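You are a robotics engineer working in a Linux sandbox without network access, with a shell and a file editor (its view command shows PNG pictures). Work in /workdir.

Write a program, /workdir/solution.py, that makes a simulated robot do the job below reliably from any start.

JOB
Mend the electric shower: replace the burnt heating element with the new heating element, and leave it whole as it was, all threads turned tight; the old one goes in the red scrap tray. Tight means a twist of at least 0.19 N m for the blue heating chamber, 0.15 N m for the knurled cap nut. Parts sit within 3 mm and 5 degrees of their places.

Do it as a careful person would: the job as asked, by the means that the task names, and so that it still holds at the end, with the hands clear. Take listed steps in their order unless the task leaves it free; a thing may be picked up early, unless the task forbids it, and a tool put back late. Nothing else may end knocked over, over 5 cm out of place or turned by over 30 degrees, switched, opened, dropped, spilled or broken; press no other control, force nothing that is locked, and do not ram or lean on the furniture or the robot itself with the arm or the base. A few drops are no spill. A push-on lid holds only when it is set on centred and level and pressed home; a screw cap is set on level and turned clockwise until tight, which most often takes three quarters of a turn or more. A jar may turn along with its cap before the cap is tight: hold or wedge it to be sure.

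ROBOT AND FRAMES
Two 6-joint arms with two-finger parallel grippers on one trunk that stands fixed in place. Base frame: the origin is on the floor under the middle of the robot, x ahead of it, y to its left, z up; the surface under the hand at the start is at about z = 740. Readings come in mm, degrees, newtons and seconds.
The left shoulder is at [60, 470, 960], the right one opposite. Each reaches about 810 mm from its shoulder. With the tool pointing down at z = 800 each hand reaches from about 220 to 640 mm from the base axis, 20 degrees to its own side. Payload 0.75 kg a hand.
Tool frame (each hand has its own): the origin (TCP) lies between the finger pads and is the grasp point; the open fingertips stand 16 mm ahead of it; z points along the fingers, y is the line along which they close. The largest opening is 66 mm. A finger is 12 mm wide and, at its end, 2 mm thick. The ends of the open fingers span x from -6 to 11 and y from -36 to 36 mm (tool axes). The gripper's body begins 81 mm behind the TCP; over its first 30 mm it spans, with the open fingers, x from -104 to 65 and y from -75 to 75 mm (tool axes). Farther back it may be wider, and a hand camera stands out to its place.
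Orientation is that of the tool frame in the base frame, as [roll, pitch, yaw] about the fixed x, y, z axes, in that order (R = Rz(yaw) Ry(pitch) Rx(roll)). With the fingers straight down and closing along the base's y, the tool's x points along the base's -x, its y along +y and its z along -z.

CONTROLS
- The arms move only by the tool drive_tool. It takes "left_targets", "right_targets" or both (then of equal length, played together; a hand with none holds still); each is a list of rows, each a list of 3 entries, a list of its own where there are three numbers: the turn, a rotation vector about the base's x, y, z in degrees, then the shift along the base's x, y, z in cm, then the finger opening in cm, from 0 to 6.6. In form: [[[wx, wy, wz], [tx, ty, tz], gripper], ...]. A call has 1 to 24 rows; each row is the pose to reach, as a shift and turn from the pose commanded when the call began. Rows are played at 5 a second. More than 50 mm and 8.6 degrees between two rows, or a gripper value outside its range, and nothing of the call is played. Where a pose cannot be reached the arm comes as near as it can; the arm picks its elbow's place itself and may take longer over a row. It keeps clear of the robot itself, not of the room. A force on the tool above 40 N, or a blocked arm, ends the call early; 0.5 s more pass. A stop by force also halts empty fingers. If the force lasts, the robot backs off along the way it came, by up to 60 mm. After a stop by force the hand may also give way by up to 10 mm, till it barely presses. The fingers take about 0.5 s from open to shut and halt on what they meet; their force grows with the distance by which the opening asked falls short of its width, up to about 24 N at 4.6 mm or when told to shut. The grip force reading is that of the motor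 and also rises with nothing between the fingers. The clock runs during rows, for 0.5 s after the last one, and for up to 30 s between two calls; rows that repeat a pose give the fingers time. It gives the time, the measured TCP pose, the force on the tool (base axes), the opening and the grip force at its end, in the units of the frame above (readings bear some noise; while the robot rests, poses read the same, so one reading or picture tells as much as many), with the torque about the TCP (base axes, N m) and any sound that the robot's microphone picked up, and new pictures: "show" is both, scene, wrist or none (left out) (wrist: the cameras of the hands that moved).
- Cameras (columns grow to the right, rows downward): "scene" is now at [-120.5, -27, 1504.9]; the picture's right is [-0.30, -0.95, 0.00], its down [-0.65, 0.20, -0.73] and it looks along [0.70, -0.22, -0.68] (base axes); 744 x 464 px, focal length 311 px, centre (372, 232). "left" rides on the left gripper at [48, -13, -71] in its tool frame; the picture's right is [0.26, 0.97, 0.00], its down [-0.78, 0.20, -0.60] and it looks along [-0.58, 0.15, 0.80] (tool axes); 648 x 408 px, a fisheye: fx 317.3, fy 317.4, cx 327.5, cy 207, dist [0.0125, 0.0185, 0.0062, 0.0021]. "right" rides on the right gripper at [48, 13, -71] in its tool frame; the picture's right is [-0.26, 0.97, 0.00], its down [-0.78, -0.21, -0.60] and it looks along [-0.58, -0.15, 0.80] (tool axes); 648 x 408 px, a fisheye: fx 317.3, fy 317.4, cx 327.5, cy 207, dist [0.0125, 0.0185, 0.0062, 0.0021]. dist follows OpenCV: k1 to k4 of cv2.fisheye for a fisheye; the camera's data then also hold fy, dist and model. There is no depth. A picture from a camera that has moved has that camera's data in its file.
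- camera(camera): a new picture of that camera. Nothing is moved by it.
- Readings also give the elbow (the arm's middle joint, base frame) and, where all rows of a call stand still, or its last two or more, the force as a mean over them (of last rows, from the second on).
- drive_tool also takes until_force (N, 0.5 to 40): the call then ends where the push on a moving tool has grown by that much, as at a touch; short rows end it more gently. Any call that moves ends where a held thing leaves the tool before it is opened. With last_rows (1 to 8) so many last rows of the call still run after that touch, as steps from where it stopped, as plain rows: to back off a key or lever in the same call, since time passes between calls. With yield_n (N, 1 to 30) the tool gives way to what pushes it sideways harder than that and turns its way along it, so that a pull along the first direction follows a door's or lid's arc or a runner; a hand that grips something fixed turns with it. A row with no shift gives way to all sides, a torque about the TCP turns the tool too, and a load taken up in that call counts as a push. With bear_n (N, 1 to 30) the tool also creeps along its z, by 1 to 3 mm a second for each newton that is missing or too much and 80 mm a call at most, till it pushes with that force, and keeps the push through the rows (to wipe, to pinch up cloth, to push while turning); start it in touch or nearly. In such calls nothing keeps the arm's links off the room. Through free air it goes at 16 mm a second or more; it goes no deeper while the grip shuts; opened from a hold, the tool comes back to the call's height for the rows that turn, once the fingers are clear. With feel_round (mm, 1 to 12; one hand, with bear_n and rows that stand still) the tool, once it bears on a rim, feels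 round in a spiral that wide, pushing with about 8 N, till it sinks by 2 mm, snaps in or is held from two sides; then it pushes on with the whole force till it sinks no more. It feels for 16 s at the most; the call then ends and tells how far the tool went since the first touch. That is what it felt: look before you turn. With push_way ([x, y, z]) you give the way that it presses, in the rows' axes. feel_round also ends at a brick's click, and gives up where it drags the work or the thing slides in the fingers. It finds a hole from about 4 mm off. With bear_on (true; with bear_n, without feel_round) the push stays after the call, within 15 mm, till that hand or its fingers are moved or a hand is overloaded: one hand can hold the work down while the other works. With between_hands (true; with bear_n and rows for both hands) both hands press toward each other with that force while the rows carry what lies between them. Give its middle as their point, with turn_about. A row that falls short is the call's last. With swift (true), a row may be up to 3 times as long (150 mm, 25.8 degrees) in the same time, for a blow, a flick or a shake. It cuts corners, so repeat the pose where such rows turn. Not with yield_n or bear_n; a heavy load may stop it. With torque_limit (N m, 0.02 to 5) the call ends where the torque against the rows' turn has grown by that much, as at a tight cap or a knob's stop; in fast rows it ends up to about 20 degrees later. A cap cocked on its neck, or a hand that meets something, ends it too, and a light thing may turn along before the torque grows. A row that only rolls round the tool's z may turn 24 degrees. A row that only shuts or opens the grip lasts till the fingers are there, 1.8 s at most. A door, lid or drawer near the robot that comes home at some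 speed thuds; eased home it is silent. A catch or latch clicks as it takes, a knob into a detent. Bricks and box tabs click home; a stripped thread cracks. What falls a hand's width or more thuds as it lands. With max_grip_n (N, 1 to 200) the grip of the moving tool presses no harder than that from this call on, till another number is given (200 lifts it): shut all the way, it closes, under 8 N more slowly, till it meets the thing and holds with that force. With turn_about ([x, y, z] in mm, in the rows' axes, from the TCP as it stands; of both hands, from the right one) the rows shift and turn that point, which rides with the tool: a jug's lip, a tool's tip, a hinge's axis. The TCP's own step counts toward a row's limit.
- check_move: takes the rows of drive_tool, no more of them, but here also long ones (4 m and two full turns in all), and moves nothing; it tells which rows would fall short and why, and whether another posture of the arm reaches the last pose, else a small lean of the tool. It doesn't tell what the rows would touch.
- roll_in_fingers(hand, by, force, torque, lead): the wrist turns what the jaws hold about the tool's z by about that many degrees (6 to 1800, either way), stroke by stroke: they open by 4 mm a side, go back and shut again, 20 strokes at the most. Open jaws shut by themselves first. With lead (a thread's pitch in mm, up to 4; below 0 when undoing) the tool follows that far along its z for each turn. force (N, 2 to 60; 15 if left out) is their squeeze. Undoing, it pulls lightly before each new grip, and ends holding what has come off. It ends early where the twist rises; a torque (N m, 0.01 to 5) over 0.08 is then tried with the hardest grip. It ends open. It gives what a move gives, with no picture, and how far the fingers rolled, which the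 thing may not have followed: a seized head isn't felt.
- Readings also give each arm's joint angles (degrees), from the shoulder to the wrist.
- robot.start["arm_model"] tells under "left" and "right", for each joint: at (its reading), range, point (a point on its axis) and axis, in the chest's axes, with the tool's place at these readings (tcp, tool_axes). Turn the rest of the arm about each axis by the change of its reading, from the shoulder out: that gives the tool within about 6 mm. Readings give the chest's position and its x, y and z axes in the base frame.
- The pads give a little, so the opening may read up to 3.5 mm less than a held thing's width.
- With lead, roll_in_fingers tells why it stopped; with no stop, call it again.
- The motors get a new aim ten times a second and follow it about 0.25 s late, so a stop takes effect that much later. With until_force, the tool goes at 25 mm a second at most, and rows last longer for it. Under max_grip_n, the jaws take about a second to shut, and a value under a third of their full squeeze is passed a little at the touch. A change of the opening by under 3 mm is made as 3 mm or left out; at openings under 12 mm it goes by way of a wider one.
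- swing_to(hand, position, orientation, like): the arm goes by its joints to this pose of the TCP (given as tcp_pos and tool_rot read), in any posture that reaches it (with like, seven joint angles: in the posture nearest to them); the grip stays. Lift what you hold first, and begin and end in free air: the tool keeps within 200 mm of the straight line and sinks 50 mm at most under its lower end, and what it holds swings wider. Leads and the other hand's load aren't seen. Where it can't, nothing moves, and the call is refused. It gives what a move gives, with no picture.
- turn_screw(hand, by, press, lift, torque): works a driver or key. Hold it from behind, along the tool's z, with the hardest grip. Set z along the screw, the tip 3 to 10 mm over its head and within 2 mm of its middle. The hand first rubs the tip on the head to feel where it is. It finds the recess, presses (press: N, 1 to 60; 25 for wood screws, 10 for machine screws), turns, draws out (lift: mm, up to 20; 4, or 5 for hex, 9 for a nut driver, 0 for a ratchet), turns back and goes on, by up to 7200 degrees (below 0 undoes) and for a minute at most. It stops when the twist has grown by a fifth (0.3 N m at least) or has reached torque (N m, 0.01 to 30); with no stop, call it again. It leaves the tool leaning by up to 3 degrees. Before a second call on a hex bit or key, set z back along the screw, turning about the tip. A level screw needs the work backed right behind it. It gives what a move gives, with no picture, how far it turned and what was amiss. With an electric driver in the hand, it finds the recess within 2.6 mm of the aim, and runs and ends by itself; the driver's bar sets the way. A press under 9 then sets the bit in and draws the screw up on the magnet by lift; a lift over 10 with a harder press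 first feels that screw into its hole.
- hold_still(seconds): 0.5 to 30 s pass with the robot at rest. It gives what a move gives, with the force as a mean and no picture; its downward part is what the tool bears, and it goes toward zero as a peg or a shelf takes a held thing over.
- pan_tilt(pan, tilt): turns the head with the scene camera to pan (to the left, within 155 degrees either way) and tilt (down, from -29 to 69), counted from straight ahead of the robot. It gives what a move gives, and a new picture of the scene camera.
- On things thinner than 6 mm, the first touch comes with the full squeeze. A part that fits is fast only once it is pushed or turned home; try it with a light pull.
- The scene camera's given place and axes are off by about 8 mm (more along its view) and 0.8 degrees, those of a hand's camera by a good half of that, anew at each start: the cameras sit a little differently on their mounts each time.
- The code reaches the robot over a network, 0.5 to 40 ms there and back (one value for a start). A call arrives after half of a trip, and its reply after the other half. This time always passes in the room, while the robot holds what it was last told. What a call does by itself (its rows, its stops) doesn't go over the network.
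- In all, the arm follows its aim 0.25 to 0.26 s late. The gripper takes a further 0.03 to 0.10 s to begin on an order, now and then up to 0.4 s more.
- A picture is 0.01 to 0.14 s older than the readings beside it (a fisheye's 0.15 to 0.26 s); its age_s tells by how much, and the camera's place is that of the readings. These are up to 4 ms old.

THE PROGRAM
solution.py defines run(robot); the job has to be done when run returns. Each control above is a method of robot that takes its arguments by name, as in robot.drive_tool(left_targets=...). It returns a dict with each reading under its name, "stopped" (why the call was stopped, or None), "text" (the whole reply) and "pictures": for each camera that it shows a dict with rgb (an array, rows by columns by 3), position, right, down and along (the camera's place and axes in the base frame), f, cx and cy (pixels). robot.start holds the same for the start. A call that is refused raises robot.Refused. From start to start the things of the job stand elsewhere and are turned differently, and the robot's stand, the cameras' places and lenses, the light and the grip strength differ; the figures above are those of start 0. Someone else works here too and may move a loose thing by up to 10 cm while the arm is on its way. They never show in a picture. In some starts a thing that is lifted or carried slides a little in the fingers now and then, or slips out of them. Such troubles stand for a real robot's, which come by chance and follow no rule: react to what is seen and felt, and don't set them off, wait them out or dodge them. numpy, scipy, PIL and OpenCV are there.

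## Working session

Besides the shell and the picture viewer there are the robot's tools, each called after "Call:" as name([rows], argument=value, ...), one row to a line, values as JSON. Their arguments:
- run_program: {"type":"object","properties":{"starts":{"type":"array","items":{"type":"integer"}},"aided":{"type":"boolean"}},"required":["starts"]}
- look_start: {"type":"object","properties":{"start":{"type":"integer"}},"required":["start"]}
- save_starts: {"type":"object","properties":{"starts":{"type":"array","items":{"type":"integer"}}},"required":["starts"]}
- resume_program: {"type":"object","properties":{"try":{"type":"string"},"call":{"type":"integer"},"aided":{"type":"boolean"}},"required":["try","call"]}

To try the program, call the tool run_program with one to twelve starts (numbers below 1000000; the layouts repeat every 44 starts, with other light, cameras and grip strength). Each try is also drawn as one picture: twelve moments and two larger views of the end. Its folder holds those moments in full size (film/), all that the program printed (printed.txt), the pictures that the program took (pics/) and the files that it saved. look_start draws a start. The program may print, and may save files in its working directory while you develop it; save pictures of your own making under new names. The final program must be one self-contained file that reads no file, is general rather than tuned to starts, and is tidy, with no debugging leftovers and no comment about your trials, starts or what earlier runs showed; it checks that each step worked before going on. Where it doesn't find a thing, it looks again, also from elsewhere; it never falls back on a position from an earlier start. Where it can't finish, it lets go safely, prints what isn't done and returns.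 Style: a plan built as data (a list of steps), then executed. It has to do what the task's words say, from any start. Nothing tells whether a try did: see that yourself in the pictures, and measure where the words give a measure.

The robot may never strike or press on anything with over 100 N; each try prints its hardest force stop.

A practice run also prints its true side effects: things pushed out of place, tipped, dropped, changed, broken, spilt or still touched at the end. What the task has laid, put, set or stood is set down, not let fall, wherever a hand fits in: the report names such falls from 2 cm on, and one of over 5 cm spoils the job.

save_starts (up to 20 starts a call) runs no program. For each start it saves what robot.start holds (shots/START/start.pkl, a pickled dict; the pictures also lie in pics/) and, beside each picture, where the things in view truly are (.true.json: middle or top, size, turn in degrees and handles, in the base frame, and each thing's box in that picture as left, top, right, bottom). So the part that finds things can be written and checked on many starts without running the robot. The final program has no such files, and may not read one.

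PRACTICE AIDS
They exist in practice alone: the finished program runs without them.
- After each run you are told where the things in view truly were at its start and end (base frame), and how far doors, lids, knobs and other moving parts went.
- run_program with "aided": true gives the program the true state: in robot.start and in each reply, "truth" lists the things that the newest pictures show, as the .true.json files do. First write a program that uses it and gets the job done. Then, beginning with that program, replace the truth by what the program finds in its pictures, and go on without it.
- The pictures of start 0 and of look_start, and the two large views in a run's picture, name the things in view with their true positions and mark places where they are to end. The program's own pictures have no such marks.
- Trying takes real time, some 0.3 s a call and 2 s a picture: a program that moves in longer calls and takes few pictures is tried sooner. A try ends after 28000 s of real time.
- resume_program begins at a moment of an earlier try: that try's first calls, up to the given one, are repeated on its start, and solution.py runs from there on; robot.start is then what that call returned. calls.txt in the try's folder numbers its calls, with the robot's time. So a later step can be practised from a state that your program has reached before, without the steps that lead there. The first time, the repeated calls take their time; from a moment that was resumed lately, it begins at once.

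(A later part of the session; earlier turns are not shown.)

```bash
cd /workdir && ls runs/042_start30151/pics | grep png | sort -n | head -70 | tr '\n' ' '; echo; sed -n '60,125p' runs/042_start30151/calls.txt | cut -c1-150
```

```text
000_left.png 000_right.png 000_scene.png 004_scene.png 009_left.png 013_left.png 019_left.png 022_left.png 026_left.png 029_left.png 033_left.png 035_scene.png 040_right.png 045_right.png 048_right.png 053_right.png 057_right.png 062_right.png 066_right.png 068_scene.png 072_left.png 076_left.png 087_left.png 098_left.png 118_left.png 175_left.png 185_left.png 197_left.png 232_left.png 242_left.png 245_left.png 249_left.png 261_left.png 266_left.png 280_scene.png 284_left.png 287_left.png 292_left.png 305_left.png 307_left.png 315_scene.png 319_left.png 323_right.png 335_right.png 339_right.png 348_scene.png 349_scene.png 353_left.png 356_left.png 360_left.png 363_left.png 366_scene.png 369_left.png 373_scene.png 374_scene.png 377_left.png 381_left.png 385_left.png 389_left.png 391_scene.png 394_left.png 398_left.png 402_left.png 406_left.png 409_left.png 413_left.png 416_left.png 420_left.png 425_left.png 428_left.png 
60 82.7 s camera
61 87.7 s drive_tool
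62 88.5 s drive_tool
63 88.5 s camera
64 89.7 s drive_tool
65 90.8 s drive_tool
66 92.5 s drive_tool
67 93.5 s drive_tool
68 94.4 s drive_tool
69 96.1 s drive_tool
70 100.9 s drive_tool
71 101.6 s drive_tool
72 101.7 s camera
73 105.1 s drive_tool
74 106.9 s drive_tool
75 107.6 s drive_tool
76 108.5 s drive_tool
77 109.8 s drive_tool
78 115.6 s drive_tool
79 119.1 s drive_tool
80 119.8 s drive_tool
81 119.8 s camera
82 121.0 s drive_tool
83 122.0 s drive_tool
84 123.1 s drive_tool
85 124.0 s drive_tool
86 125.9 s drive_tool
87 126.9 s drive_tool
88 127.8 s drive_tool
89 128.7 s drive_tool
90 129.7 s drive_tool
91 130.6 s drive_tool
92 131.5 s drive_tool
93 132.4 s drive_tool
94 134.2 s drive_tool
95 140.1 s drive_tool
96 140.8 s drive_tool
97 141.5 s drive_tool
98 141.6 s camera
99 143.4 s drive_tool
100 145.4 s drive_tool
101 146.5 s drive_tool
102 147.8 s drive_tool
103 148.6 s drive_tool
104 149.5 s drive_tool
105 151.0 s drive_tool
106 151.9 s drive_tool
107 156.1 s drive_tool
108 158.1 s drive_tool
109 159.5 s drive_tool
110 163.0 s drive_tool
111 164.0 s drive_tool
112 167.5 s drive_tool
113 168.4 s drive_tool
114 169.8 s drive_tool
115 173.6 s drive_tool
116 174.5 s drive_tool
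117 178.0 s drive_tool
118 179.5 s drive_tool
119 183.0 s drive_tool
120 183.9 s drive_tool
121 187.4 s drive_tool
122 188.4 s drive_tool
123 189.8 s drive_tool
124 193.4 s drive_tool
125 194.6 s drive_tool
```

```bash
cd /workdir && cat src/h_job.py
```

```text
# ---------------------------------------------------------------- the job

STROKE_END = 160.0
# Height over the plate's holes, roll, outward lean and sideways lean of the tool.
PLATE_VIEWS = ((95, 0, 0, 0), (80, -75, 0, 0), (80, 0, 0, 18), (80, 0, 15, 0), (80, 0, 0, -18), (80, 75, 0, 0),
               (70, 0, 0, 0), (120, 0, 25, 0), (120, 50, 0, 0), (120, -50, 0, 0))


class Job(Hands):
    """The steps of the repair. Each starts from whatever state the parts are in, so it can be repeated."""

    def __init__(self, robot):
        self.nut = Nut("cap nut", NUT, tone=(-0.1, 0, 0.05))
        self.plate = Plate("spray plate", PLATE, tone=(0.3, 0.45, 0.55))
        self.chamber = Chamber("heating chamber", CHAMBER, tone=(-0.3, 0.15, 0.45))
        self.burnt = Element("burnt element", ELEMENT, tone=(-0.5, -0.45, -0.4))
        self.new = Element("new element", ELEMENT, tone=(0.12, 0.2, 0.23))
        super().__init__(robot, [self.burnt, self.new, self.chamber, self.plate, self.nut])

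    # ---- getting to know the bench

    def place_shower(self, pose):
        self.base.pose = self.socket.pose = pose
        for part in (self.burnt, self.chamber, self.plate, self.nut):
            part.pose, part.fitted = self.seat_of(part), True

    def find_the_shower(self):
        self.clear_hands()
        for pan, tilt in ((8, 54), (30, 56), (-15, 50)):
            view = self.scene(self.robot.pan_tilt(pan=pan, tilt=tilt))
            pose = find_shower(view)
            if pose is not None:
                self.place_shower(pose)
                self.tray.pose = find_tray(view)
                self.bench.read(view)
                return
        raise Trouble("the shower is not in sight")

    def plate_view(self, arm, holes, height, roll, lean, side):
        """Tool pose for a look at the plate; from afar it leans more, rolled round so that its camera looks down."""
        for extra in (0, 15, 30, 42):
            rolled = np.copysign(150 - 0.6 * abs(roll), roll + side) if extra > 15 else roll
            tool = arm.facing(holes[:3, 3] + height * UP, rolled, lean + extra)
            tool[:3, :3] = turn(side * level(heading(tool[:3, 3] - arm.shoulder))) @ tool[:3, :3]
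            if norm(gap(tool, arm.within_reach(tool, 8))[:2]) < 95:
                break
        return arm.within_reach(tool, 8)

    def calibrate_on_plate(self, arm):
        """Look at the plate from several sides and fit the errors of an arm to that; gives the plate's pose or None."""
        plate, sightings = self.plate, []
        holes = plate.pose @ plate.holes
        for attitude in PLATE_VIEWS:
            tool = self.plate_view(arm, holes, *attitude)
            if len(sightings) < 7 and self.rate(arm, tool, OPEN, back=0 * UP) < np.inf:
                self.reach_out(arm, tool)
                view = arm.look()
                pose = plate.sight([view], [holes @ inv(plate.holes)], 24 if sightings else 36, None).pose
                if pose is not None:
                    sightings.append((view, inv(view.pose) @ pose @ plate.holes))
                if pose is not None and len(sightings) == 1:
                    holes = frame(rot_z(heading(pose[:, 0])), np.r_[(pose @ plate.holes)[:2, 3], holes[2, 3]])
        return calibrate(arm, sightings, holes) @ inv(plate.holes) if len(sightings) >= 4 else None

    def measure_the_shower(self):
        """The plate's holes place the shower exactly and calibrate the left arm."""
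        pose = self.calibrate_on_plate(self.left)
        if pose is None:
            raise Trouble("the spray plate cannot be made out")
        self.plate.yaw, shift = heading(pose[:, 0]), (pose[:3, 3] - self.base.pose[:3, 3]) * [1, 1, 0]
        print("shower at", desc(pose), "shift", shift)  # DEBUG
        self.scene_shift += shift
        self.place_shower(shifted(self.base.pose, shift))
        self.survey()

    def match_the_right_arm(self):
        """Where the right hand can see the plate too, calibrate it so that it agrees with the left."""
        pose = self.calibrate_on_plate(self.right)
        if pose is not None:
            self.right.stand = self.plate.pose @ inv(pose)
            print("right stand", desc(self.right.stand), gap(pose, self.plate.pose))  # DEBUG

    # ---- taking apart

    def set_aside(self, part, may_wait=False):
        """Get a part, from the shower or wherever it is, to stand where the left hand can take it from above."""
        left, right = self.arms
        from_above = self.cheapest_grip(left, part, part.grips()[::2])
        for _ in range(7):
            if part.pose is None:
                self.find(part)
            if part.fitted and part.pitch:
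                self.unscrew(part)
                self.set_down(Route(0, left, (), True, later=from_above), part.opening)
                continue
            if part.pose[2, 2] > 0.99 and not self.over_shower(part, part.pose) and from_above(part.pose) < np.inf:
                return
            raising, flat = part.raising_grips(), part.flat_grips()
            to_raise, to_shift = (self.cheapest_grip(left, part, grips)
                                  for grips in (raising, sorted(flat, key=lambda grip: grip.cost)[:2]))
            routes = [Route(0, left, raising, True, later=from_above),
                      Route(25, left, flat, False, later=to_raise),
                      Route(30, right, [] if part.lying else raising, True, later=from_above),
                      Route(45, right, flat, False, later=lambda pose: min(to_raise(pose), 25 + to_shift(pose)))]
            if not self.transfer(part, routes):
                if may_wait:
                    return
                if not part.fitted:
                    part.pose = None
                raise Trouble(f"no hand can get at the {part.name}")
        raise Trouble(f"the {part.name} will not stand")

    def regrip(self, part, angle):
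        """Open, wind the wrist to an angle, and take the part on its thread again."""
        arm = self.left
        tool = arm.wound(carry(part.pose, [0, 0, part.grip]), angle)
        arm.grip(part.opening)
        if norm(gap(arm.pose, tool)[:3]) > 12:
            self.reach_out(arm, raised(tool, HOVER))
            arm.settle(arm.within_reach(raised(tool, HOVER)), 1.5, 4)
            self.come_down(arm, tool, 1.8, 2.2)
        else:
            arm.roll(angle)
            self.check(arm)
            arm.settle(tool, 1.8, 2.2)
        self.shut_on(arm, part, part.width)

    def comes_off(self, part):
        """A light pull on the part that the left hand grips on its thread."""
        arm = self.left
        start = arm.pose
        pull = np.clip(norm((start[:3, 3] - arm.shoulder)[:2]) / 45, 6.5, 11)
        arm.follow(arm.line(raised(start, pull), 4), free=False)
        rise = arm.pose[2, 3] - start[2, 3]
        st(arm, f"   pulled {rise:.1f}")  # DEBUG
        if arm.width < 6:
            arm.load = None
            part.lose(self.seat_of(part))
            raise Trouble(f"the {part.name} slipped from the fingers")
        if not arm.stopped and rise > 3.5 and rise + arm.force[2] > -2:
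            return True
        arm.relax()
        return False

    def unscrew(self, part):
        """Turn a part off its thread and lift it clear."""
        arm, rise = self.left, part.pitch * 2 * STROKE_END / 360
        for _ in range(part.turns + 5):
            self.regrip(part, -STROKE_END)
            hold = inv(arm.pose) @ part.pose
            arm.roll(STROKE_END, sink=-rise)
            self.check(arm)
            to_go = self.seat_of(part)[2, 3] + part.pitch * part.turns - part.pose[2, 3] - rise
            part.pose = raised(part.pose, rise + min(0, to_go))
            if to_go < part.pitch and self.comes_off(part):
                part.pose = arm.pose @ hold
                self.take_hold(arm, part)
                self.lift(arm)
                return
        raise Trouble(f"the {part.name} does not come off")

    def note_the_socket(self):
        """The burnt element shows how the pins stand."""
        arm, part, yaws = self.left, self.burnt, []
        for roll in (0, 80, -80):
            self.reach_out(arm, arm.facing(part.pose[:3, 3] + 85 * UP, roll))
            pose = part.sight_at_rest(arm.look(), [part.swung(yaw) for yaw in range(0, 180, 6)], 1.5, 0.3)
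            yaws += [] if pose is None else [heading(pose[:, 0])]
            for yaw in yaws[:-1]:
                if abs(wrap(yaws[-1] - yaw, 180)) < 6:
                    part.yaw = self.new.yaw = yaw + wrap(yaws[-1] - yaw, 180) / 2
                    part.pose = self.seat_of(part)
                    return
        raise Trouble("the burnt element cannot be made out")

    def in_tray(self, part):
        return self.tray.pose is not None and distance_to(TRAY_HOLLOW, carry(inv(self.tray.pose), part.middle())) < -3

    def scrap(self, part):
        """Put a part in the tray, and see that it lies there."""
        left, right = self.arms
        for _ in range(5):
            if part.pose is None:
                self.find(part)
            if self.in_tray(part):
                part.lose()
                view = self.look_for(part, np.r_[part.last_seen[:2], BENCH + TRAY_FLOOR], 18, SURE)
                if view is None:
                    raise Trouble(f"the {part.name} is not where it was put")
                if not self.place_tray(view):
                    self.survey()
                if self.in_tray(part):
                    return
            if self.tray.pose is None:
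                self.survey()
            if self.tray.pose is None:
                raise Trouble("the tray is not in sight")
            grips, standing = (part.flat_grips(), False) if part.lying else (part.grips((0, 15, 30, 45, 55)), True)
            routes = [Route(0, left, grips, standing, True),
                      Route(60, right, [] if part.fitted else grips, standing, True),
                      Route(120, left, grips, standing, later=self.cheapest_grip(right, part, grips[:48:5]))]
            if not self.transfer(part, routes):
                if not part.fitted:
                    part.lose()
                raise Trouble(f"no hand gets the {part.name} to the tray")
        raise Trouble(f"the {part.name} does not stay in the tray")

    # ---- putting together

    def aligned(self, part, seat, hold):
        """Tool pose that has a part, held so, on a seat; for a thread, upright and wound back."""
        if not part.pitch:
            return seat @ inv(hold)
        tool = self.left.wound(seat[:3, 3], STROKE_END)
        return shifted(tool, seat[:3, 3] - (tool @ hold)[:3, 3])

    def fetch(self, part):
        """Take up a part and bring it over its seat; gives the seat, turned as suits the hand."""
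        arm, options = self.left, [(np.inf, None, None)]
        self.set_aside(part)
        for grip, yaw in product(part.grips(), (0, 180) if part is self.new else (0,)):
            seat = self.seat_of(part) @ frame(rot_z(yaw))
            tool = self.aligned(part, seat, grip.hold)
            cost = self.rate_grip(arm, part, part.pose, grip) + self.rate(arm, tool, grip.opening, [part], 0 * UP)
            if cost < np.inf:
                options.append((cost + abs(arm.solve(tool)[5] - arm.solve(part.pose @ grip.tool)[5]) / 25, grip, seat))
        _, grip, seat = cheapest(options)
        if grip is None:
            raise Trouble(f"the {part.name} cannot be brought to the shower")
        self.pick_up(arm, part, grip)
        self.reach_out(arm, raised(self.aligned(part, seat, part.hold), self.above_shower() - seat[2, 3]))
        return seat

    def set_on(self, part):
        """Fetch a part and lower it onto its seat, or the start of its thread; the hand keeps hold of it."""
        arm, seat, threaded = self.left, self.fetch(part), part.pitch * part.turns
        arm.snapped = False

        def is_on():
            return arm.snapped or (arm.pose @ part.hold)[2, 3] < seat[2, 3] + threaded + 3.5 and arm.width > 6

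        for _ in range(3):
            if not self.measure_hold(arm) or slope(part.hold) > (4 if part.pitch else 12):
                raise Trouble(f"the {part.name} lies askew in the fingers")
            tool = self.aligned(part, seat, part.hold)
            arm.settle(arm.within_reach(raised(tool, arm.pose[2, 3] - tool[2, 3])), 1.5, 4, 3)
            self.move(arm, raised(tool, part.meets + 9), step=5, until_force=10)
            arm.settle(raised(tool, part.meets + 3.5), 0.6, 2.2)
            st(arm, f"   over {tool[:3, 3]}")  # DEBUG
            arm.lower(raised(tool, threaded), part.meets - threaded, 6)
            st(arm, f"   on {tool[2, 3] + threaded:.1f}")  # DEBUG
            if not is_on():
                self.measure_hold(arm)
            if not is_on():
                arm.play([arm.command] * 3, bear_n=8, feel_round=3)
                st(arm, f"   felt")  # DEBUG
            if is_on():
                return
            self.move(arm, raised(tool, part.meets + 16), step=6)
        raise Trouble(f"the {part.name} does not go on")

    def leave(self, part):
        """Let go of a part that is home and rise clear; if it does not sit right, take it off again."""
        arm, seat = self.left, self.seat_of(part)
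        self.let_go(arm, part, part.opening, seat)
        part.fitted = True
        self.move(arm, arm.wound(seat[:3, 3] + (part.grip + HOVER + 5) * UP, arm.joints[5]), step=12)

        def sits_right():
            return pose is not None and np.abs(pose[:3, 3] - seat[:3, 3]).max() < 2.5 and slope(pose) < 3.5

        view = arm.look()
        pose = part.sight([view], [seat], 0, SNUG).pose
        print("   seated?", None if pose is None else gap(seat, pose))  # DEBUG
        if not sits_right():
            views = self.second_view(part, part.middle(), view)
            pose = part.sight(views, [seat, raised(seat, 5)], 6, [2, 2, 3, 4, 4, 4]).pose
            print("   seated??", None if pose is None else gap(seat, pose))  # DEBUG
        if pose is None:
            part.lose()
            raise Trouble(f"the {part.name} is not to be seen in its place")
        if not sits_right():
            part.pose = pose
            self.set_aside(part)
            raise Trouble(f"the {part.name} did not sit right")

    def plug_in(self, part):
        arm = self.left
        self.set_on(part)
        arm.bear(24)
        if not arm.snapped:
            arm.bear(32)
        st(arm, f"   pressed {arm.snapped}")  # DEBUG
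        if not arm.snapped:
            raise Trouble(f"the {part.name} does not snap in")
        self.leave(part)

    def lay_on(self, part):
        self.set_on(part)
        self.leave(part)

    def tighten(self, part):
        """Turn on in small steps till the twist is there; tells whether it came before the wrist's end."""
        arm = self.left
        for _ in range(20):
            if arm.joints[5] < 3 - STROKE_END:
                break
            arm.roll(arm.command[5] - 2.5)
            st(arm, f"   tighten {arm.joints[5]:.1f}")  # DEBUG
            if arm.torque[2] > part.tight:
                return True
        return False

    def screw_on(self, part):
        """Screw a part on, briskly while its thread is known to have turns to go, and tighten it."""
        arm, seat = self.left, self.seat_of(part)
        if part.pose is None:
            self.find(part)
        if part.fitted:
            height, brisk = part.pose[2, 3] - seat[2, 3], 0
            self.regrip(part, STROKE_END)
            self.take_hold(arm, part)
        else:
            height, brisk = part.pitch * part.turns, part.turns * 360 - 50
            self.set_on(part)
        arm.bear(5)
        for stroke in range(part.turns + 6):
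            if stroke:
                self.regrip(part, STROKE_END)
            start = arm.joints[5]
            for end, step in ((np.clip(start - brisk, -STROKE_END, start), 22), (-STROKE_END, 8), (-STROKE_END, 8)):
                if arm.joints[5] - end > 5 and not (arm.stopped and arm.joints[5] < start - 1):
                    arm.roll(end, step, part.pitch * (arm.joints[5] - end) / 360, torque_limit=0.15)
            st(arm, f"   stroke to {arm.joints[5]:.1f}")  # DEBUG
            tight = bool(arm.stopped) and self.tighten(part)
            if tight:
                print("   turns left", (brisk + 50 - start + arm.joints[5]) / 360)  # DEBUG
                self.leave(part)
                return
            height, brisk = height - part.pitch * (start - arm.joints[5]) / 360, brisk - (start - arm.joints[5])
            if not stroke and self.comes_off(part):
                raise Trouble(f"the {part.name} did not catch its thread")
            arm.load, part.pose, part.fitted = None, raised(seat, max(0, height)), True
        self.set_aside(part)
        raise Trouble(f"the {part.name} does not come tight")

    def clear_hands(self):
        for arm in self.arms:
            self.park(arm)


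def attempt(job, title, step, details):
    """Try a step a few times, with the hands freed after any kind of failure; tells whether it worked."""
    for _ in range(8):
        try:
            step(*details)
            return True
        except Exception as trouble:
            print(f"trouble ({title}): {trouble}")
            unexpected(trouble, job.robot)  # DEBUG
            job.recover()
    return False


def run(robot):
    robot = Proxy(robot)  # DEBUG
    job = Job(robot)
    plan = [
        ("find the shower", job.find_the_shower, ()),
        ("measure the shower", job.measure_the_shower, ()),
        ("match the right arm to the left", job.match_the_right_arm, ()),
        ("stand the new element ready", job.set_aside, (job.new, True)),
        ("take off the cap nut", job.set_aside, (job.nut,)),
        ("take off the spray plate", job.set_aside, (job.plate,)),
        ("take off the heating chamber", job.set_aside, (job.chamber,)),
        ("see how the burnt element sits", job.note_the_socket, ()),
        ("put the burnt element in the scrap tray", job.scrap, (job.burnt,)),
        ("plug in the new element", job.plug_in, (job.new,)),
        ("screw on the heating chamber", job.screw_on, (job.chamber,)),
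        ("set on the spray plate", job.lay_on, (job.plate,)),
        ("screw on the cap nut", job.screw_on, (job.nut,)),
        ("take the hands clear", job.clear_hands, ()),
    ]
    first = resume(job, robot)  # DEBUG
    for number, (title, step, details) in enumerate(plan):
        if number < first: continue  # DEBUG
        if checkpoint(job, robot, number, title): return  # DEBUG
        if not attempt(job, title, step, details):
            print("not done:", "; ".join(title for title, _, _ in plan[number:]))
            attempt(job, *plan[-1])
            return
        print("done:", title)
    print(SPENT)  # DEBUG
```

```bash
cd /workdir && cat src/g_hands.py
```

```text
# ---------------------------------------------------------------- finding, taking and setting down

# A way to move a part: by which arm and grips, to stand or lie, in the tray or not, and what a goal costs later on.
Route = namedtuple("Route", "cost arm grips standing to_tray later", defaults=(False, None))
HOVER = 30.0
FLATTEST = -0.45  # upward part of the tool's z


def cheapest(options):
    return min(options, key=lambda option: option[0])


class Hands:
    """Both arms at the bench, with what is known of the things on it."""

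    def __init__(self, robot, parts):
        self.robot, self.parts = robot, parts
        self.left, self.right = self.arms = Arm(robot, "left"), Arm(robot, "right")
        self.base, self.socket = Thing("shower", BASE, hollow=HOLLOW), Thing("socket", SOCKET)
        self.tray = Thing("tray", TRAY, hollow=TRAY_HOLLOW)
        self.bench = Bench([self.base, self.socket, self.tray] + parts)
        self.scene_shift, self.failed_grips, self.sought = np.zeros(3), [], None

    def seat_of(self, part):
        return frame(rot_z(part.yaw), self.base.pose[:3, 3] + part.seat * UP)

    def over_shower(self, part, pose):
        return norm((part.middle(pose) - self.base.pose[:3, 3])[:2]) < BASE[-1][0] + part.radius

    def above_shower(self):
        """The height that clears the shower and all that is fitted to it."""
        return BENCH + 10 + max([BASE[-1][3]] + [part.seat + part.length for part in self.parts if part.fitted])

    # ---- planning

    def room(self, arm, joints, opening, but=()):
        """Least spare room round the hand, and least height of the hand over the bench (finger ends aside).

        A part that is being sought may stand on its edge in the shower."""
        points, needs = arm.body(joints, opening)
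        room = self.bench.room(points, but, slim=needs < 4)
        if self.sought:
            on_edge = ((self.sought.radius + 8, 0, 0, 48 + 2 * self.sought.radius),)
            room = np.minimum(room, distance_to(on_edge, points - self.base.pose[:3, 3]))
        return (room - needs).min(), (points[24:, 2] - needs[24:]).min() - BENCH

    def rate(self, arm, tool, opening, but=(), back=HOVER * UP):
        """Cost of going to a pose by way of a hover; infinite if either cannot be had."""
        postures = [arm.solve(pose) if pose[2, 2] < FLATTEST else None for pose in (tool, shifted(tool, back))]
        if any(joints is None or strain(joints) == np.inf for joints in postures):
            return np.inf
        room, height = self.room(arm, postures[0], opening, but)
        if min(room + 2, height) >= 0:
            room = min(room, self.room(arm, postures[1], opening, but)[0])
        if min(room + 2, height) < 0:
            return np.inf
        return strain(postures[0]) + 0.25 * max(0, 12 - room) ** 2 + 12 * max(0, 4 - room) + max(0, 10 - height)

    def rate_grip(self, arm, part, pose, grip):
        tool = pose @ grip.tool
        failures = sum((np.abs(tool - failed) < [0.15, 0.15, 0.15, 12]).all() for failed in self.failed_grips)
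        cost = self.rate(arm, tool, grip.opening, [part], -HOVER * tool[:3, 2])
        if cost < np.inf and not part.fitted and self.over_shower(part, pose):
            cost = max(cost, self.rate(arm, tool, grip.width, [part], 0 * UP))
        return cost + grip.cost + 40 * abs(tool[2, 1]) + 40 * failures

    def cheapest_grip(self, arm, part, grips):
        """Tells for a goal what taking the part up from there would cost."""
        return lambda pose: min((self.rate_grip(arm, part, pose, grip) for grip in grips), default=np.inf)

    def spots_on_bench(self, part, radius):
        """Free (cost, place) pairs, the cheapest first; the less room a spot leaves for the wide parts, the dearer."""
        near = self.base.pose[:3, 3]
        costs, places = self.bench.spots(radius, near, [part])
        ways, last, last_radius = np.ones((len(places), 1), np.float32), np.zeros((1, 3)), 0.0
        for other in self.parts:
            if other.fitted and other.radius > 25 and other is not part:
                theirs = self.bench.spots(other.radius, near, [part])[1]
                theirs = theirs[norm((theirs - self.left.shoulder)[:, :2], axis=1) < 585]
                ways = ways @ (cdist(last, theirs) > last_radius + other.radius + 15)
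                ways *= cdist(places, theirs) > radius + other.radius + 15
                last, last_radius = theirs, other.radius
        costs += 150 / np.sqrt(1 + ways.sum(1))
        return [(costs[i] - costs.min(), places[i]) for i in np.argsort(costs)]

    def spots_for(self, route, part):
        if not route.to_tray:
            return self.spots_on_bench(part, part.radius if route.standing else max(part.radius, part.length / 2) + 5)
        places = [(0.25 * abs(x) + 0.6 * abs(y), (x, y, TRAY_FLOOR))
                  for x in (0, -15, 15, -30, 30) for y in (0, -13, 13) if route.standing or abs(x) + 2 * abs(y) < 20]
        return [(cost, carry(self.tray.pose, place)) for cost, place in sorted(places)]

    def best_goal(self, route, part, hold, opening):
        """The cheapest (cost, pose) goal of a route for a part that is held so; the cost is infinite without one."""
        arm, axes, best = route.arm, part.attitude(route.standing, hold), (np.inf, None)
        poses = [part.rested(rot_z(yaw) @ axes, np.zeros(3)) for yaw in range(0, 360, 20)]
        for (cost, spot), pose in product(self.spots_for(route, part), poses):
            pose = shifted(pose, spot)
            tool = pose @ inv(hold)
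            if cost + 10 > best[0] or tool[2, 2] > FLATTEST:
                break
            cost += self.rate(arm, tool, opening, [part])
            if cost < best[0] and arm.load:
                cost += abs(arm.solve(tool)[5] - arm.joints[5]) / 25
            if cost < best[0] and route.later:
                cost += route.later(pose)
            best = cheapest([best, (cost, pose)])
        return best

    def choose(self, part, routes):
        """The cheapest route and grip by which a part gets from where it is to a goal, or (None, None)."""
        best = (np.inf, None, None)
        for route in routes:
            tried = set()
            for cost, grip in sorted(((route.cost + self.rate_grip(route.arm, part, part.pose, grip), grip)
                                      for grip in route.grips), key=lambda option: option[0]):
                if cost + 8 >= best[0]:
                    break
                slant = tuple(np.round(grip.hold[:3, :3].T @ part.attitude(route.standing, grip.hold)[2], 1))
                if slant not in tried:
                    tried.add(slant)
                    cost += self.best_goal(route, part, grip.hold, grip.opening)[0]
                    best = cheapest([best, (cost, route, grip)])
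        print("   choose", part.name, round(best[0], 1), best[1] and (best[1].arm.hand, best[1].cost, desc(part.pose @ best[2].tool), best[2].opening))  # DEBUG
        return best[1:]

    def clearance(self, arm, joints):
        """Least room round the hand and its load, the bench included."""
        pose, room = arm.pose_at(joints), self.room(arm, joints, arm.width // 6 * 6 + 6)[0]
        points = carry(pose, hand_points(OPEN)[:8, :3])
        if arm.load:
            points = np.vstack([points, carry(pose @ arm.load.hold, arm.load.bulk)])
            room = min(room, self.bench.room(points[8:]).min())
        return min(room, points[:, 2].min() - BENCH)

    def way_to(self, arm, end):
        """Joint angles that lead up as far as needed, across (if need be near the shoulder), and down to a posture.

        Near an end beside something tall, the room that this end has is enough."""
        ends = [(joints, arm.pose_at(joints)[:3, 3]) for joints in (arm.joints, end)]
        rooms = [(place[:2], self.clearance(arm, arm.upward(joints, place[2] + 100)[-1]) - 2) for joints, place in ends]

        def clear(joints):
            place = arm.pose_at(joints)[:2, 3]
            return self.clearance(arm, joints) > min(margin, *(room + 0.2 * norm(place - at) for at, room in rooms))

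        for margin, tucked in product((17, 8, 2), (False, True)):
            for height in np.arange(min(1090, *(place[2] for _, place in ends)), 1100, 20):
                up, down = arm.upward(arm.joints, height), arm.upward(end, height)[::-1]
                stations = [up[-1]] + [arm.tucked(joints) for joints in (up[-1], down[0]) if tucked] + [down[0]]
                legs = [(start, stop, arm.across(start, stop)) for start, stop in zip(stations, stations[1:])]
                if all(clear(joints) for start, stop, leg in legs
                       for joints in np.linspace(start, stop, 2 * len(leg) + 1)):
                    if margin < 17 or tucked: print("   way", margin, tucked, height)  # DEBUG
                    return up[1:] + [joints for _, _, leg in legs for joints in leg] + down[1:]
        raise Trouble(f"the {arm.hand} arm has no clear way")

    # ---- moving

    def check(self, arm):
        """Raise Trouble if the last move was stopped or the hand has lost its load."""
        stopped, part = arm.stopped, arm.load
        if stopped:
            arm.relax()
        if part and arm.width < 6:
            arm.load = None
            part.lose(arm.pose @ part.hold)
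            raise Trouble(f"the {part.name} slipped from the fingers")
        if stopped:
            raise Trouble(f"the {arm.hand} arm was {stopped}")

    def move(self, arm, goal, **options):
        arm.move(arm.within_reach(goal), **options)
        self.check(arm)

    def travel(self, arm, goal):
        end = arm.solve(goal)
        if end is None:
            raise Trouble(f"the {arm.hand} arm cannot reach {goal[:3, 3].round()}")
        arm.follow(self.way_to(arm, end))
        self.check(arm)
        for limit in (4, 8, 8):
            if norm(gap(arm.pose, goal)[:3]) > limit:
                self.move(arm, goal)
        if norm(gap(arm.pose, goal)[:3]) > 25:
            raise Trouble(f"the {arm.hand} arm is held up on its way")

    def park(self, arm):
        pose = arm.facing(arm.shoulder + [260, 0, 120])
        if norm(gap(arm.pose, pose)[:3]) > 20:
            self.travel(arm, pose)

    def reach_out(self, arm, goal):
        self.park(self.right if arm is self.left else self.left)
        self.travel(arm, arm.within_reach(goal))

    # ---- looking

    def scene(self, reply):
        view = View(reply["pictures"]["scene"])
        view.pose = shifted(view.given, self.scene_shift)
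        keep(view)  # DEBUG
        return view

    def survey(self):
        """With both arms out of the way, find the tray anew and map the bench."""
        for arm in self.arms:
            self.park(arm)
        view = self.scene(self.robot.camera(camera="scene"))
        self.tray.pose = find_tray(view)
        self.bench.read(view)

    def view_of(self, part, place, arms, dislike=lambda side: 0.0):
        """Picture of a place from a hand with a clear line of sight, or None; `dislike` rates the side it is from."""
        options = [(np.inf, None, None)]
        for arm, away, lean, roll in product(arms, (95, 135), (0, 15, 30, 45), range(-135, 136, 45)):
            tool = arm.facing(place, roll, lean) @ frame(place=(25, 0, -away))
            eye = (tool @ arm.mount)[:3, 3]
            cost = self.rate(arm, tool, OPEN, back=0 * UP) + dislike(unit(eye - place))
            if cost < np.inf:
                cost += 3 * max(0, 20 - self.bench.room(np.linspace(place, eye, 12)[4:], [part]).min())
                cost += 0.3 * (lean + away) + 15 * (arm is self.right) + norm(gap(arm.pose, tool)[3:]) / 30
                options.append((cost, arm, tool))
        _, arm, tool = cheapest(options)
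        if arm is None:
            return None
        self.reach_out(arm, tool)
        arm.grip(OPEN)
        return arm.look()

    def second_view(self, part, place, view):
        """A view together with one from another side, if that can be had."""
        first = unit(view.pose[:3, 3] - place)
        other = self.view_of(part, place, [view.arm], lambda side: 0.0 if side @ first < 0.88 else np.inf)
        return [view] if other is None else [view, other]

    def look_for(self, part, place, reach, least):
        """Look closely at a place on a level. If the part is there, note its pose and give the picture."""
        middle, guesses = place + (part.half_high + 5) * UP, part.rest_poses(place)
        view = self.view_of(part, middle, self.arms)
        if view is None:
            return None
        sure = view.arm.calibrated
        pose = part.sight_at_rest(view, guesses, reach + 18 * (not sure), 1 if sure else 3, least)
        if pose is None:
            views = self.second_view(part, middle, view)
            pose = part.sight(views, guesses + part.tumbled_poses(middle), 40, LOOSE, least).pose
        if pose is None or self.bench.collides(part, pose):
            return None
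        part.pose = pose
        return view

    def look_on_shower(self, part):
        """Look for a part on its seat or tumbled into the shower, and note its pose; tells whether it is there."""
        seat = self.seat_of(part)
        view = self.view_of(part, part.middle(seat), self.arms)
        if view is None:
            return False
        views = self.second_view(part, part.middle(seat), view)
        part.pose = max(part.sight(views, [seat, raised(seat, part.meets)], 0, SNUG, SURE),
                        part.sight(views, part.tumbled_poses(part.middle(seat)), 50, LOOSE, SURE),
                        key=lambda seen: seen.quality).pose
        if part.pose is not None and part.pitch and slope(part.pose) < 18:
            off = part.pose[:3, 3] - seat[:3, 3]
            if norm(off[:2]) < 4 and off[2] < part.meets + 3:
                part.pose, part.fitted = raised(seat, max(0, off[2])), True
        return part.pose is not None

    def look_round_shower(self, part):
        """Look from all round for a part that shows itself to one side only; yields whether it was seen."""
        middle = part.middle(self.seat_of(part))
        for yaw in part.sides:
            view = self.view_of(part, middle, self.arms, lambda side: -150 * side @ level(yaw))
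            part.pose = view and part.sight([view], part.tumbled_poses(middle), 40, LOOSE, SURE).pose
            yield part.pose is not None

    def search(self, part):
        """Look at odd patches, on the shower, and where the bench is hidden; yields the outcome of each look."""
        seat, lost = self.seat_of(part), part.last_seen is not None
        near = part.last_seen if lost else seat[:3, 3]

        def at_patches(count, only_new, least=0.0, most=2.6):
            self.survey()
            patches = [patch for patch in self.bench.patches(part, near, only_new) if least <= patch[0] < most]
            for cost, place in patches[:count]:
                yield self.look_for(part, place, 18, SURE if cost < 1.6 else CERTAIN)

        yield from at_patches(1, lost)
        yield from at_patches(3, lost)
        if lost and all(other.seat < part.seat for other in self.parts if other.fitted):
            yield self.look_on_shower(part)
            yield from self.look_round_shower(part)
        if lost and not self.over_shower(part, frame(place=near)):
            yield self.look_for(part, np.r_[near[:2], BENCH], 36, SURE)
        yield from at_patches(2, lost, 2.6, 3.6)
        for place in self.bench.blind_spots(near)[:12]:
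            yield self.look_for(part, place, 36, CERTAIN)
        yield from at_patches(3, False)

    def find(self, part):
        self.sought = part
        if not any(self.search(part)):
            raise Trouble(f"the {part.name} is nowhere to be seen")
        self.sought = None
        self.bench.explain(part.middle(), max(part.radius, part.length / 2) + 16)

    def measure_hold(self, arm):
        """See how the part lies in the fingers now; tells whether it could be seen. A slide has to show clearly."""
        part, view, play = arm.load, arm.look(), [2, 2, 2, 3, 3, 4]
        self.check(arm)
        seen = part.sight([view], [arm.pose @ part.hold], 0, play)
        if seen.quality < SURE:
            pads = np.array([2.5, 0, 7])
            guesses = [raised(arm.pose @ frame(rot_y(angle), pads - rot_y(angle) @ pads) @ part.hold, -drop)
                       for drop in (0, -3, 3, 6, 9, 12) for angle in range(-24, 25, 6)]
            slid = part.sight([view], guesses, 6, play, max(SURE, seen.quality + 0.2))
            seen = slid if slid.quality else seen
        if seen.quality:
            print("   hold changed by", gap(arm.pose @ part.hold, seen.pose))  # DEBUG
            part.hold = inv(arm.pose) @ seen.pose
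        return seen.quality > 0

    def place_tray(self, view):
        """Note where a hand's picture shows the tray; tells whether it did."""
        pose = sight_tray(view, self.tray.pose)
        if pose is not None:
            self.tray.pose = pose
        return pose is not None

    # ---- taking and setting down

    def shut_on(self, arm, part, width):
        if abs(arm.grip(0) - width) > 5:
            part.lose()
            raise Trouble(f"the fingers missed the {part.name}")

    def come_down(self, arm, goal, *tolerances):
        """Bring the open fingers down round a part; a touch is fine only at the very end."""
        arm.move(goal, step=5, until_force=12)
        if arm.stopped and norm(gap(arm.pose, goal)[:3]) < 4:
            arm.relax()
        else:
            self.check(arm)
            arm.settle(goal, *tolerances)

    def take_hold(self, arm, part):
        """The gripped part goes with the hand from now on."""
        part.hold, part.pose, part.fitted, arm.load = inv(arm.pose) @ part.pose, None, False, part

    def pick_up(self, arm, part, grip):
        """Bring the open fingers round a part, looking at it again on the way; shut them and lift."""
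        def tool(back=0.0):
            return arm.within_reach(part.pose @ grip.tool @ frame(place=(0, 0, -back)))

        planned = part.middle()
        self.reach_out(arm, tool(HOVER))
        view = arm.look()
        pose = part.sight_at_rest(view, [part.swung(yaw) for yaw in (0, -8, 8)[:len(part.yaws)]], 21, 1)
        if pose is not None:
            part.pose = pose
        elif not part.fitted and not part.turned_away(view):
            part.lose()
            raise Trouble(f"the {part.name} is not where it was")
        if norm(part.middle() - planned) > 4:
            joints = arm.solve(raised(part.pose @ grip.tool, -8))
            if joints is None or self.room(arm, arm.solve(tool()), grip.opening, [part])[0] < -2.5:
                raise Trouble(f"the {part.name} needs another grip")
            self.move(arm, tool(HOVER), step=12)
        arm.grip(grip.opening)
        self.failed_grips.append(tool())  # until it has worked
        if grip.low:
            self.move(arm, raised(tool(), 10), step=12)
            arm.settle(raised(tool(), 10), 1.5, 3, 2)
            if not arm.lower(tool(), 1, 14) or arm.pose[2, 3] > tool()[2, 3] + 4.5:
                part.lose()
                raise Trouble(f"the fingers did not get down beside the {part.name}")
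            part.pose = raised(part.pose, arm.pose[2, 3] - tool()[2, 3])
            arm.settle(raised(tool(), 2), 1.5, 1.3)
        else:
            self.come_down(arm, tool())
        self.shut_on(arm, part, grip.width)
        st(arm, f"   gripped {arm.pose[:3, 3] - tool()[:3, 3]}")  # DEBUG
        squeezed = arm.pose[:3, 1] * (arm.pose[:3, 1] @ (arm.pose - tool())[:3, 3])
        part.pose = shifted(part.pose @ grip.tool @ grip.hold, squeezed)
        self.take_hold(arm, part)
        self.lift(arm)
        self.failed_grips.pop()

    def lift(self, arm):
        """Lift the load straight up; out of the shower, till it is clear of it."""
        start, pose = arm.pose, arm.pose @ arm.load.hold
        rise = self.above_shower() - carry(pose, arm.load.bulk)[:, 2].min()
        self.move(arm, raised(start, 16), step=4)
        if rise > 18 and self.over_shower(arm.load, pose):
            self.move(arm, raised(start, rise), step=10)

    def let_go(self, arm, part, opening, pose):
        arm.relax()
        arm.grip(opening)
        arm.load, part.pose = None, pose

    def carry_over(self, route, opening):
        """Carry the load over the best goal of a route, or else over any free spot; gives that goal."""
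        arm, part = route.arm, route.arm.load
        standing = (arm.pose @ part.hold)[2, 2] > 0.7
        for way in (route, Route(0, arm, (), standing), Route(0, arm, (), not standing)):
            goal = self.best_goal(way, part, part.hold, opening)[1]
            if goal is not None:
                self.reach_out(arm, raised(goal @ inv(part.hold), HOVER))
                return goal
        raise Trouble(f"there is no room for the {part.name}")

    def set_down(self, route, opening):
        """Carry the load to a goal, lower it till it rests, and let go. One that hung askew has to be found anew."""
        arm, part = route.arm, route.arm.load
        goal, tray = self.carry_over(route, opening), self.tray.pose
        seen = not route.to_tray or self.place_tray(arm.look())
        if route.to_tray and norm(gap(tray, self.tray.pose)[:2]) > 3:
            goal = self.carry_over(route, opening)
        planned = goal @ inv(part.hold)
        seen &= self.measure_hold(arm)
        tool = goal @ inv(part.hold)
        sure = seen and norm(gap(planned, tool)[3:]) < 20 and self.rate(arm, tool, opening, [part], 12 * UP) < np.inf
        if sure:
            self.move(arm, raised(tool, 12), step=12)
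        else:
            tool = planned
        landed = arm.lower(tool, 1 if sure else HOVER - 4, 16)
        st(arm, f"   set down {tool[:3, 3]} {sure}")  # DEBUG
        if not landed or arm.width < 6:
            self.check(arm)
            self.bench.shun(goal[:3, 3])
            raise Trouble(f"the {part.name} did not come to rest")
        off = arm.pose[:3, 3] - tool[:3, 3]
        self.let_go(arm, part, opening, shifted(goal, off * [1, 1, 0]))
        if not sure or off[2] > 10:
            part.lose()
        self.move(arm, raised(tool, max(0, off[2]) + HOVER + 5), step=12)

    def transfer(self, part, routes):
        """Move a part by the best of some routes; tells whether there was one."""
        route, grip = self.choose(part, routes)
        if route is not None:
            self.pick_up(route.arm, part, grip)
            self.set_down(route, grip.opening)
        return route is not None

    # ---- after trouble

    def put_away(self, arm):
        if arm.load and arm.width > 6:
            self.lift(arm)
            self.set_down(Route(0, arm, (), (arm.pose @ arm.load.hold)[2, 2] > 0.7), min(arm.width + 20, OPEN))

    def lower_in_place(self, arm):
        if arm.load and arm.width > 6:
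            height = carry(arm.pose @ arm.load.hold, arm.load.bulk)[:, 2].min() - BENCH
            arm.lower(raised(arm.pose, -height), height, 12)

    def open_and_rise(self, arm):
        part, arm.load = arm.load, None
        if part:
            part.lose(arm.pose @ part.hold)
        if part or arm.pose[2, 3] < 1000:
            arm.relax()
            arm.grip(min(max(arm.width + 12, arm.opening), OPEN))
            arm.follow(arm.upward(arm.joints, arm.pose[2, 3] + HOVER))

    def recover(self):
        """Set down what a hand still holds, at worst where it is; open the hands and lift them clear."""
        for arm, remedy in product(self.arms, (self.put_away, self.put_away, self.lower_in_place, self.open_and_rise)):
            try:
                remedy(arm)
            except Exception as trouble:
                print(f"trouble (letting go): {trouble}")
                unexpected(trouble, self.robot)  # DEBUG
```

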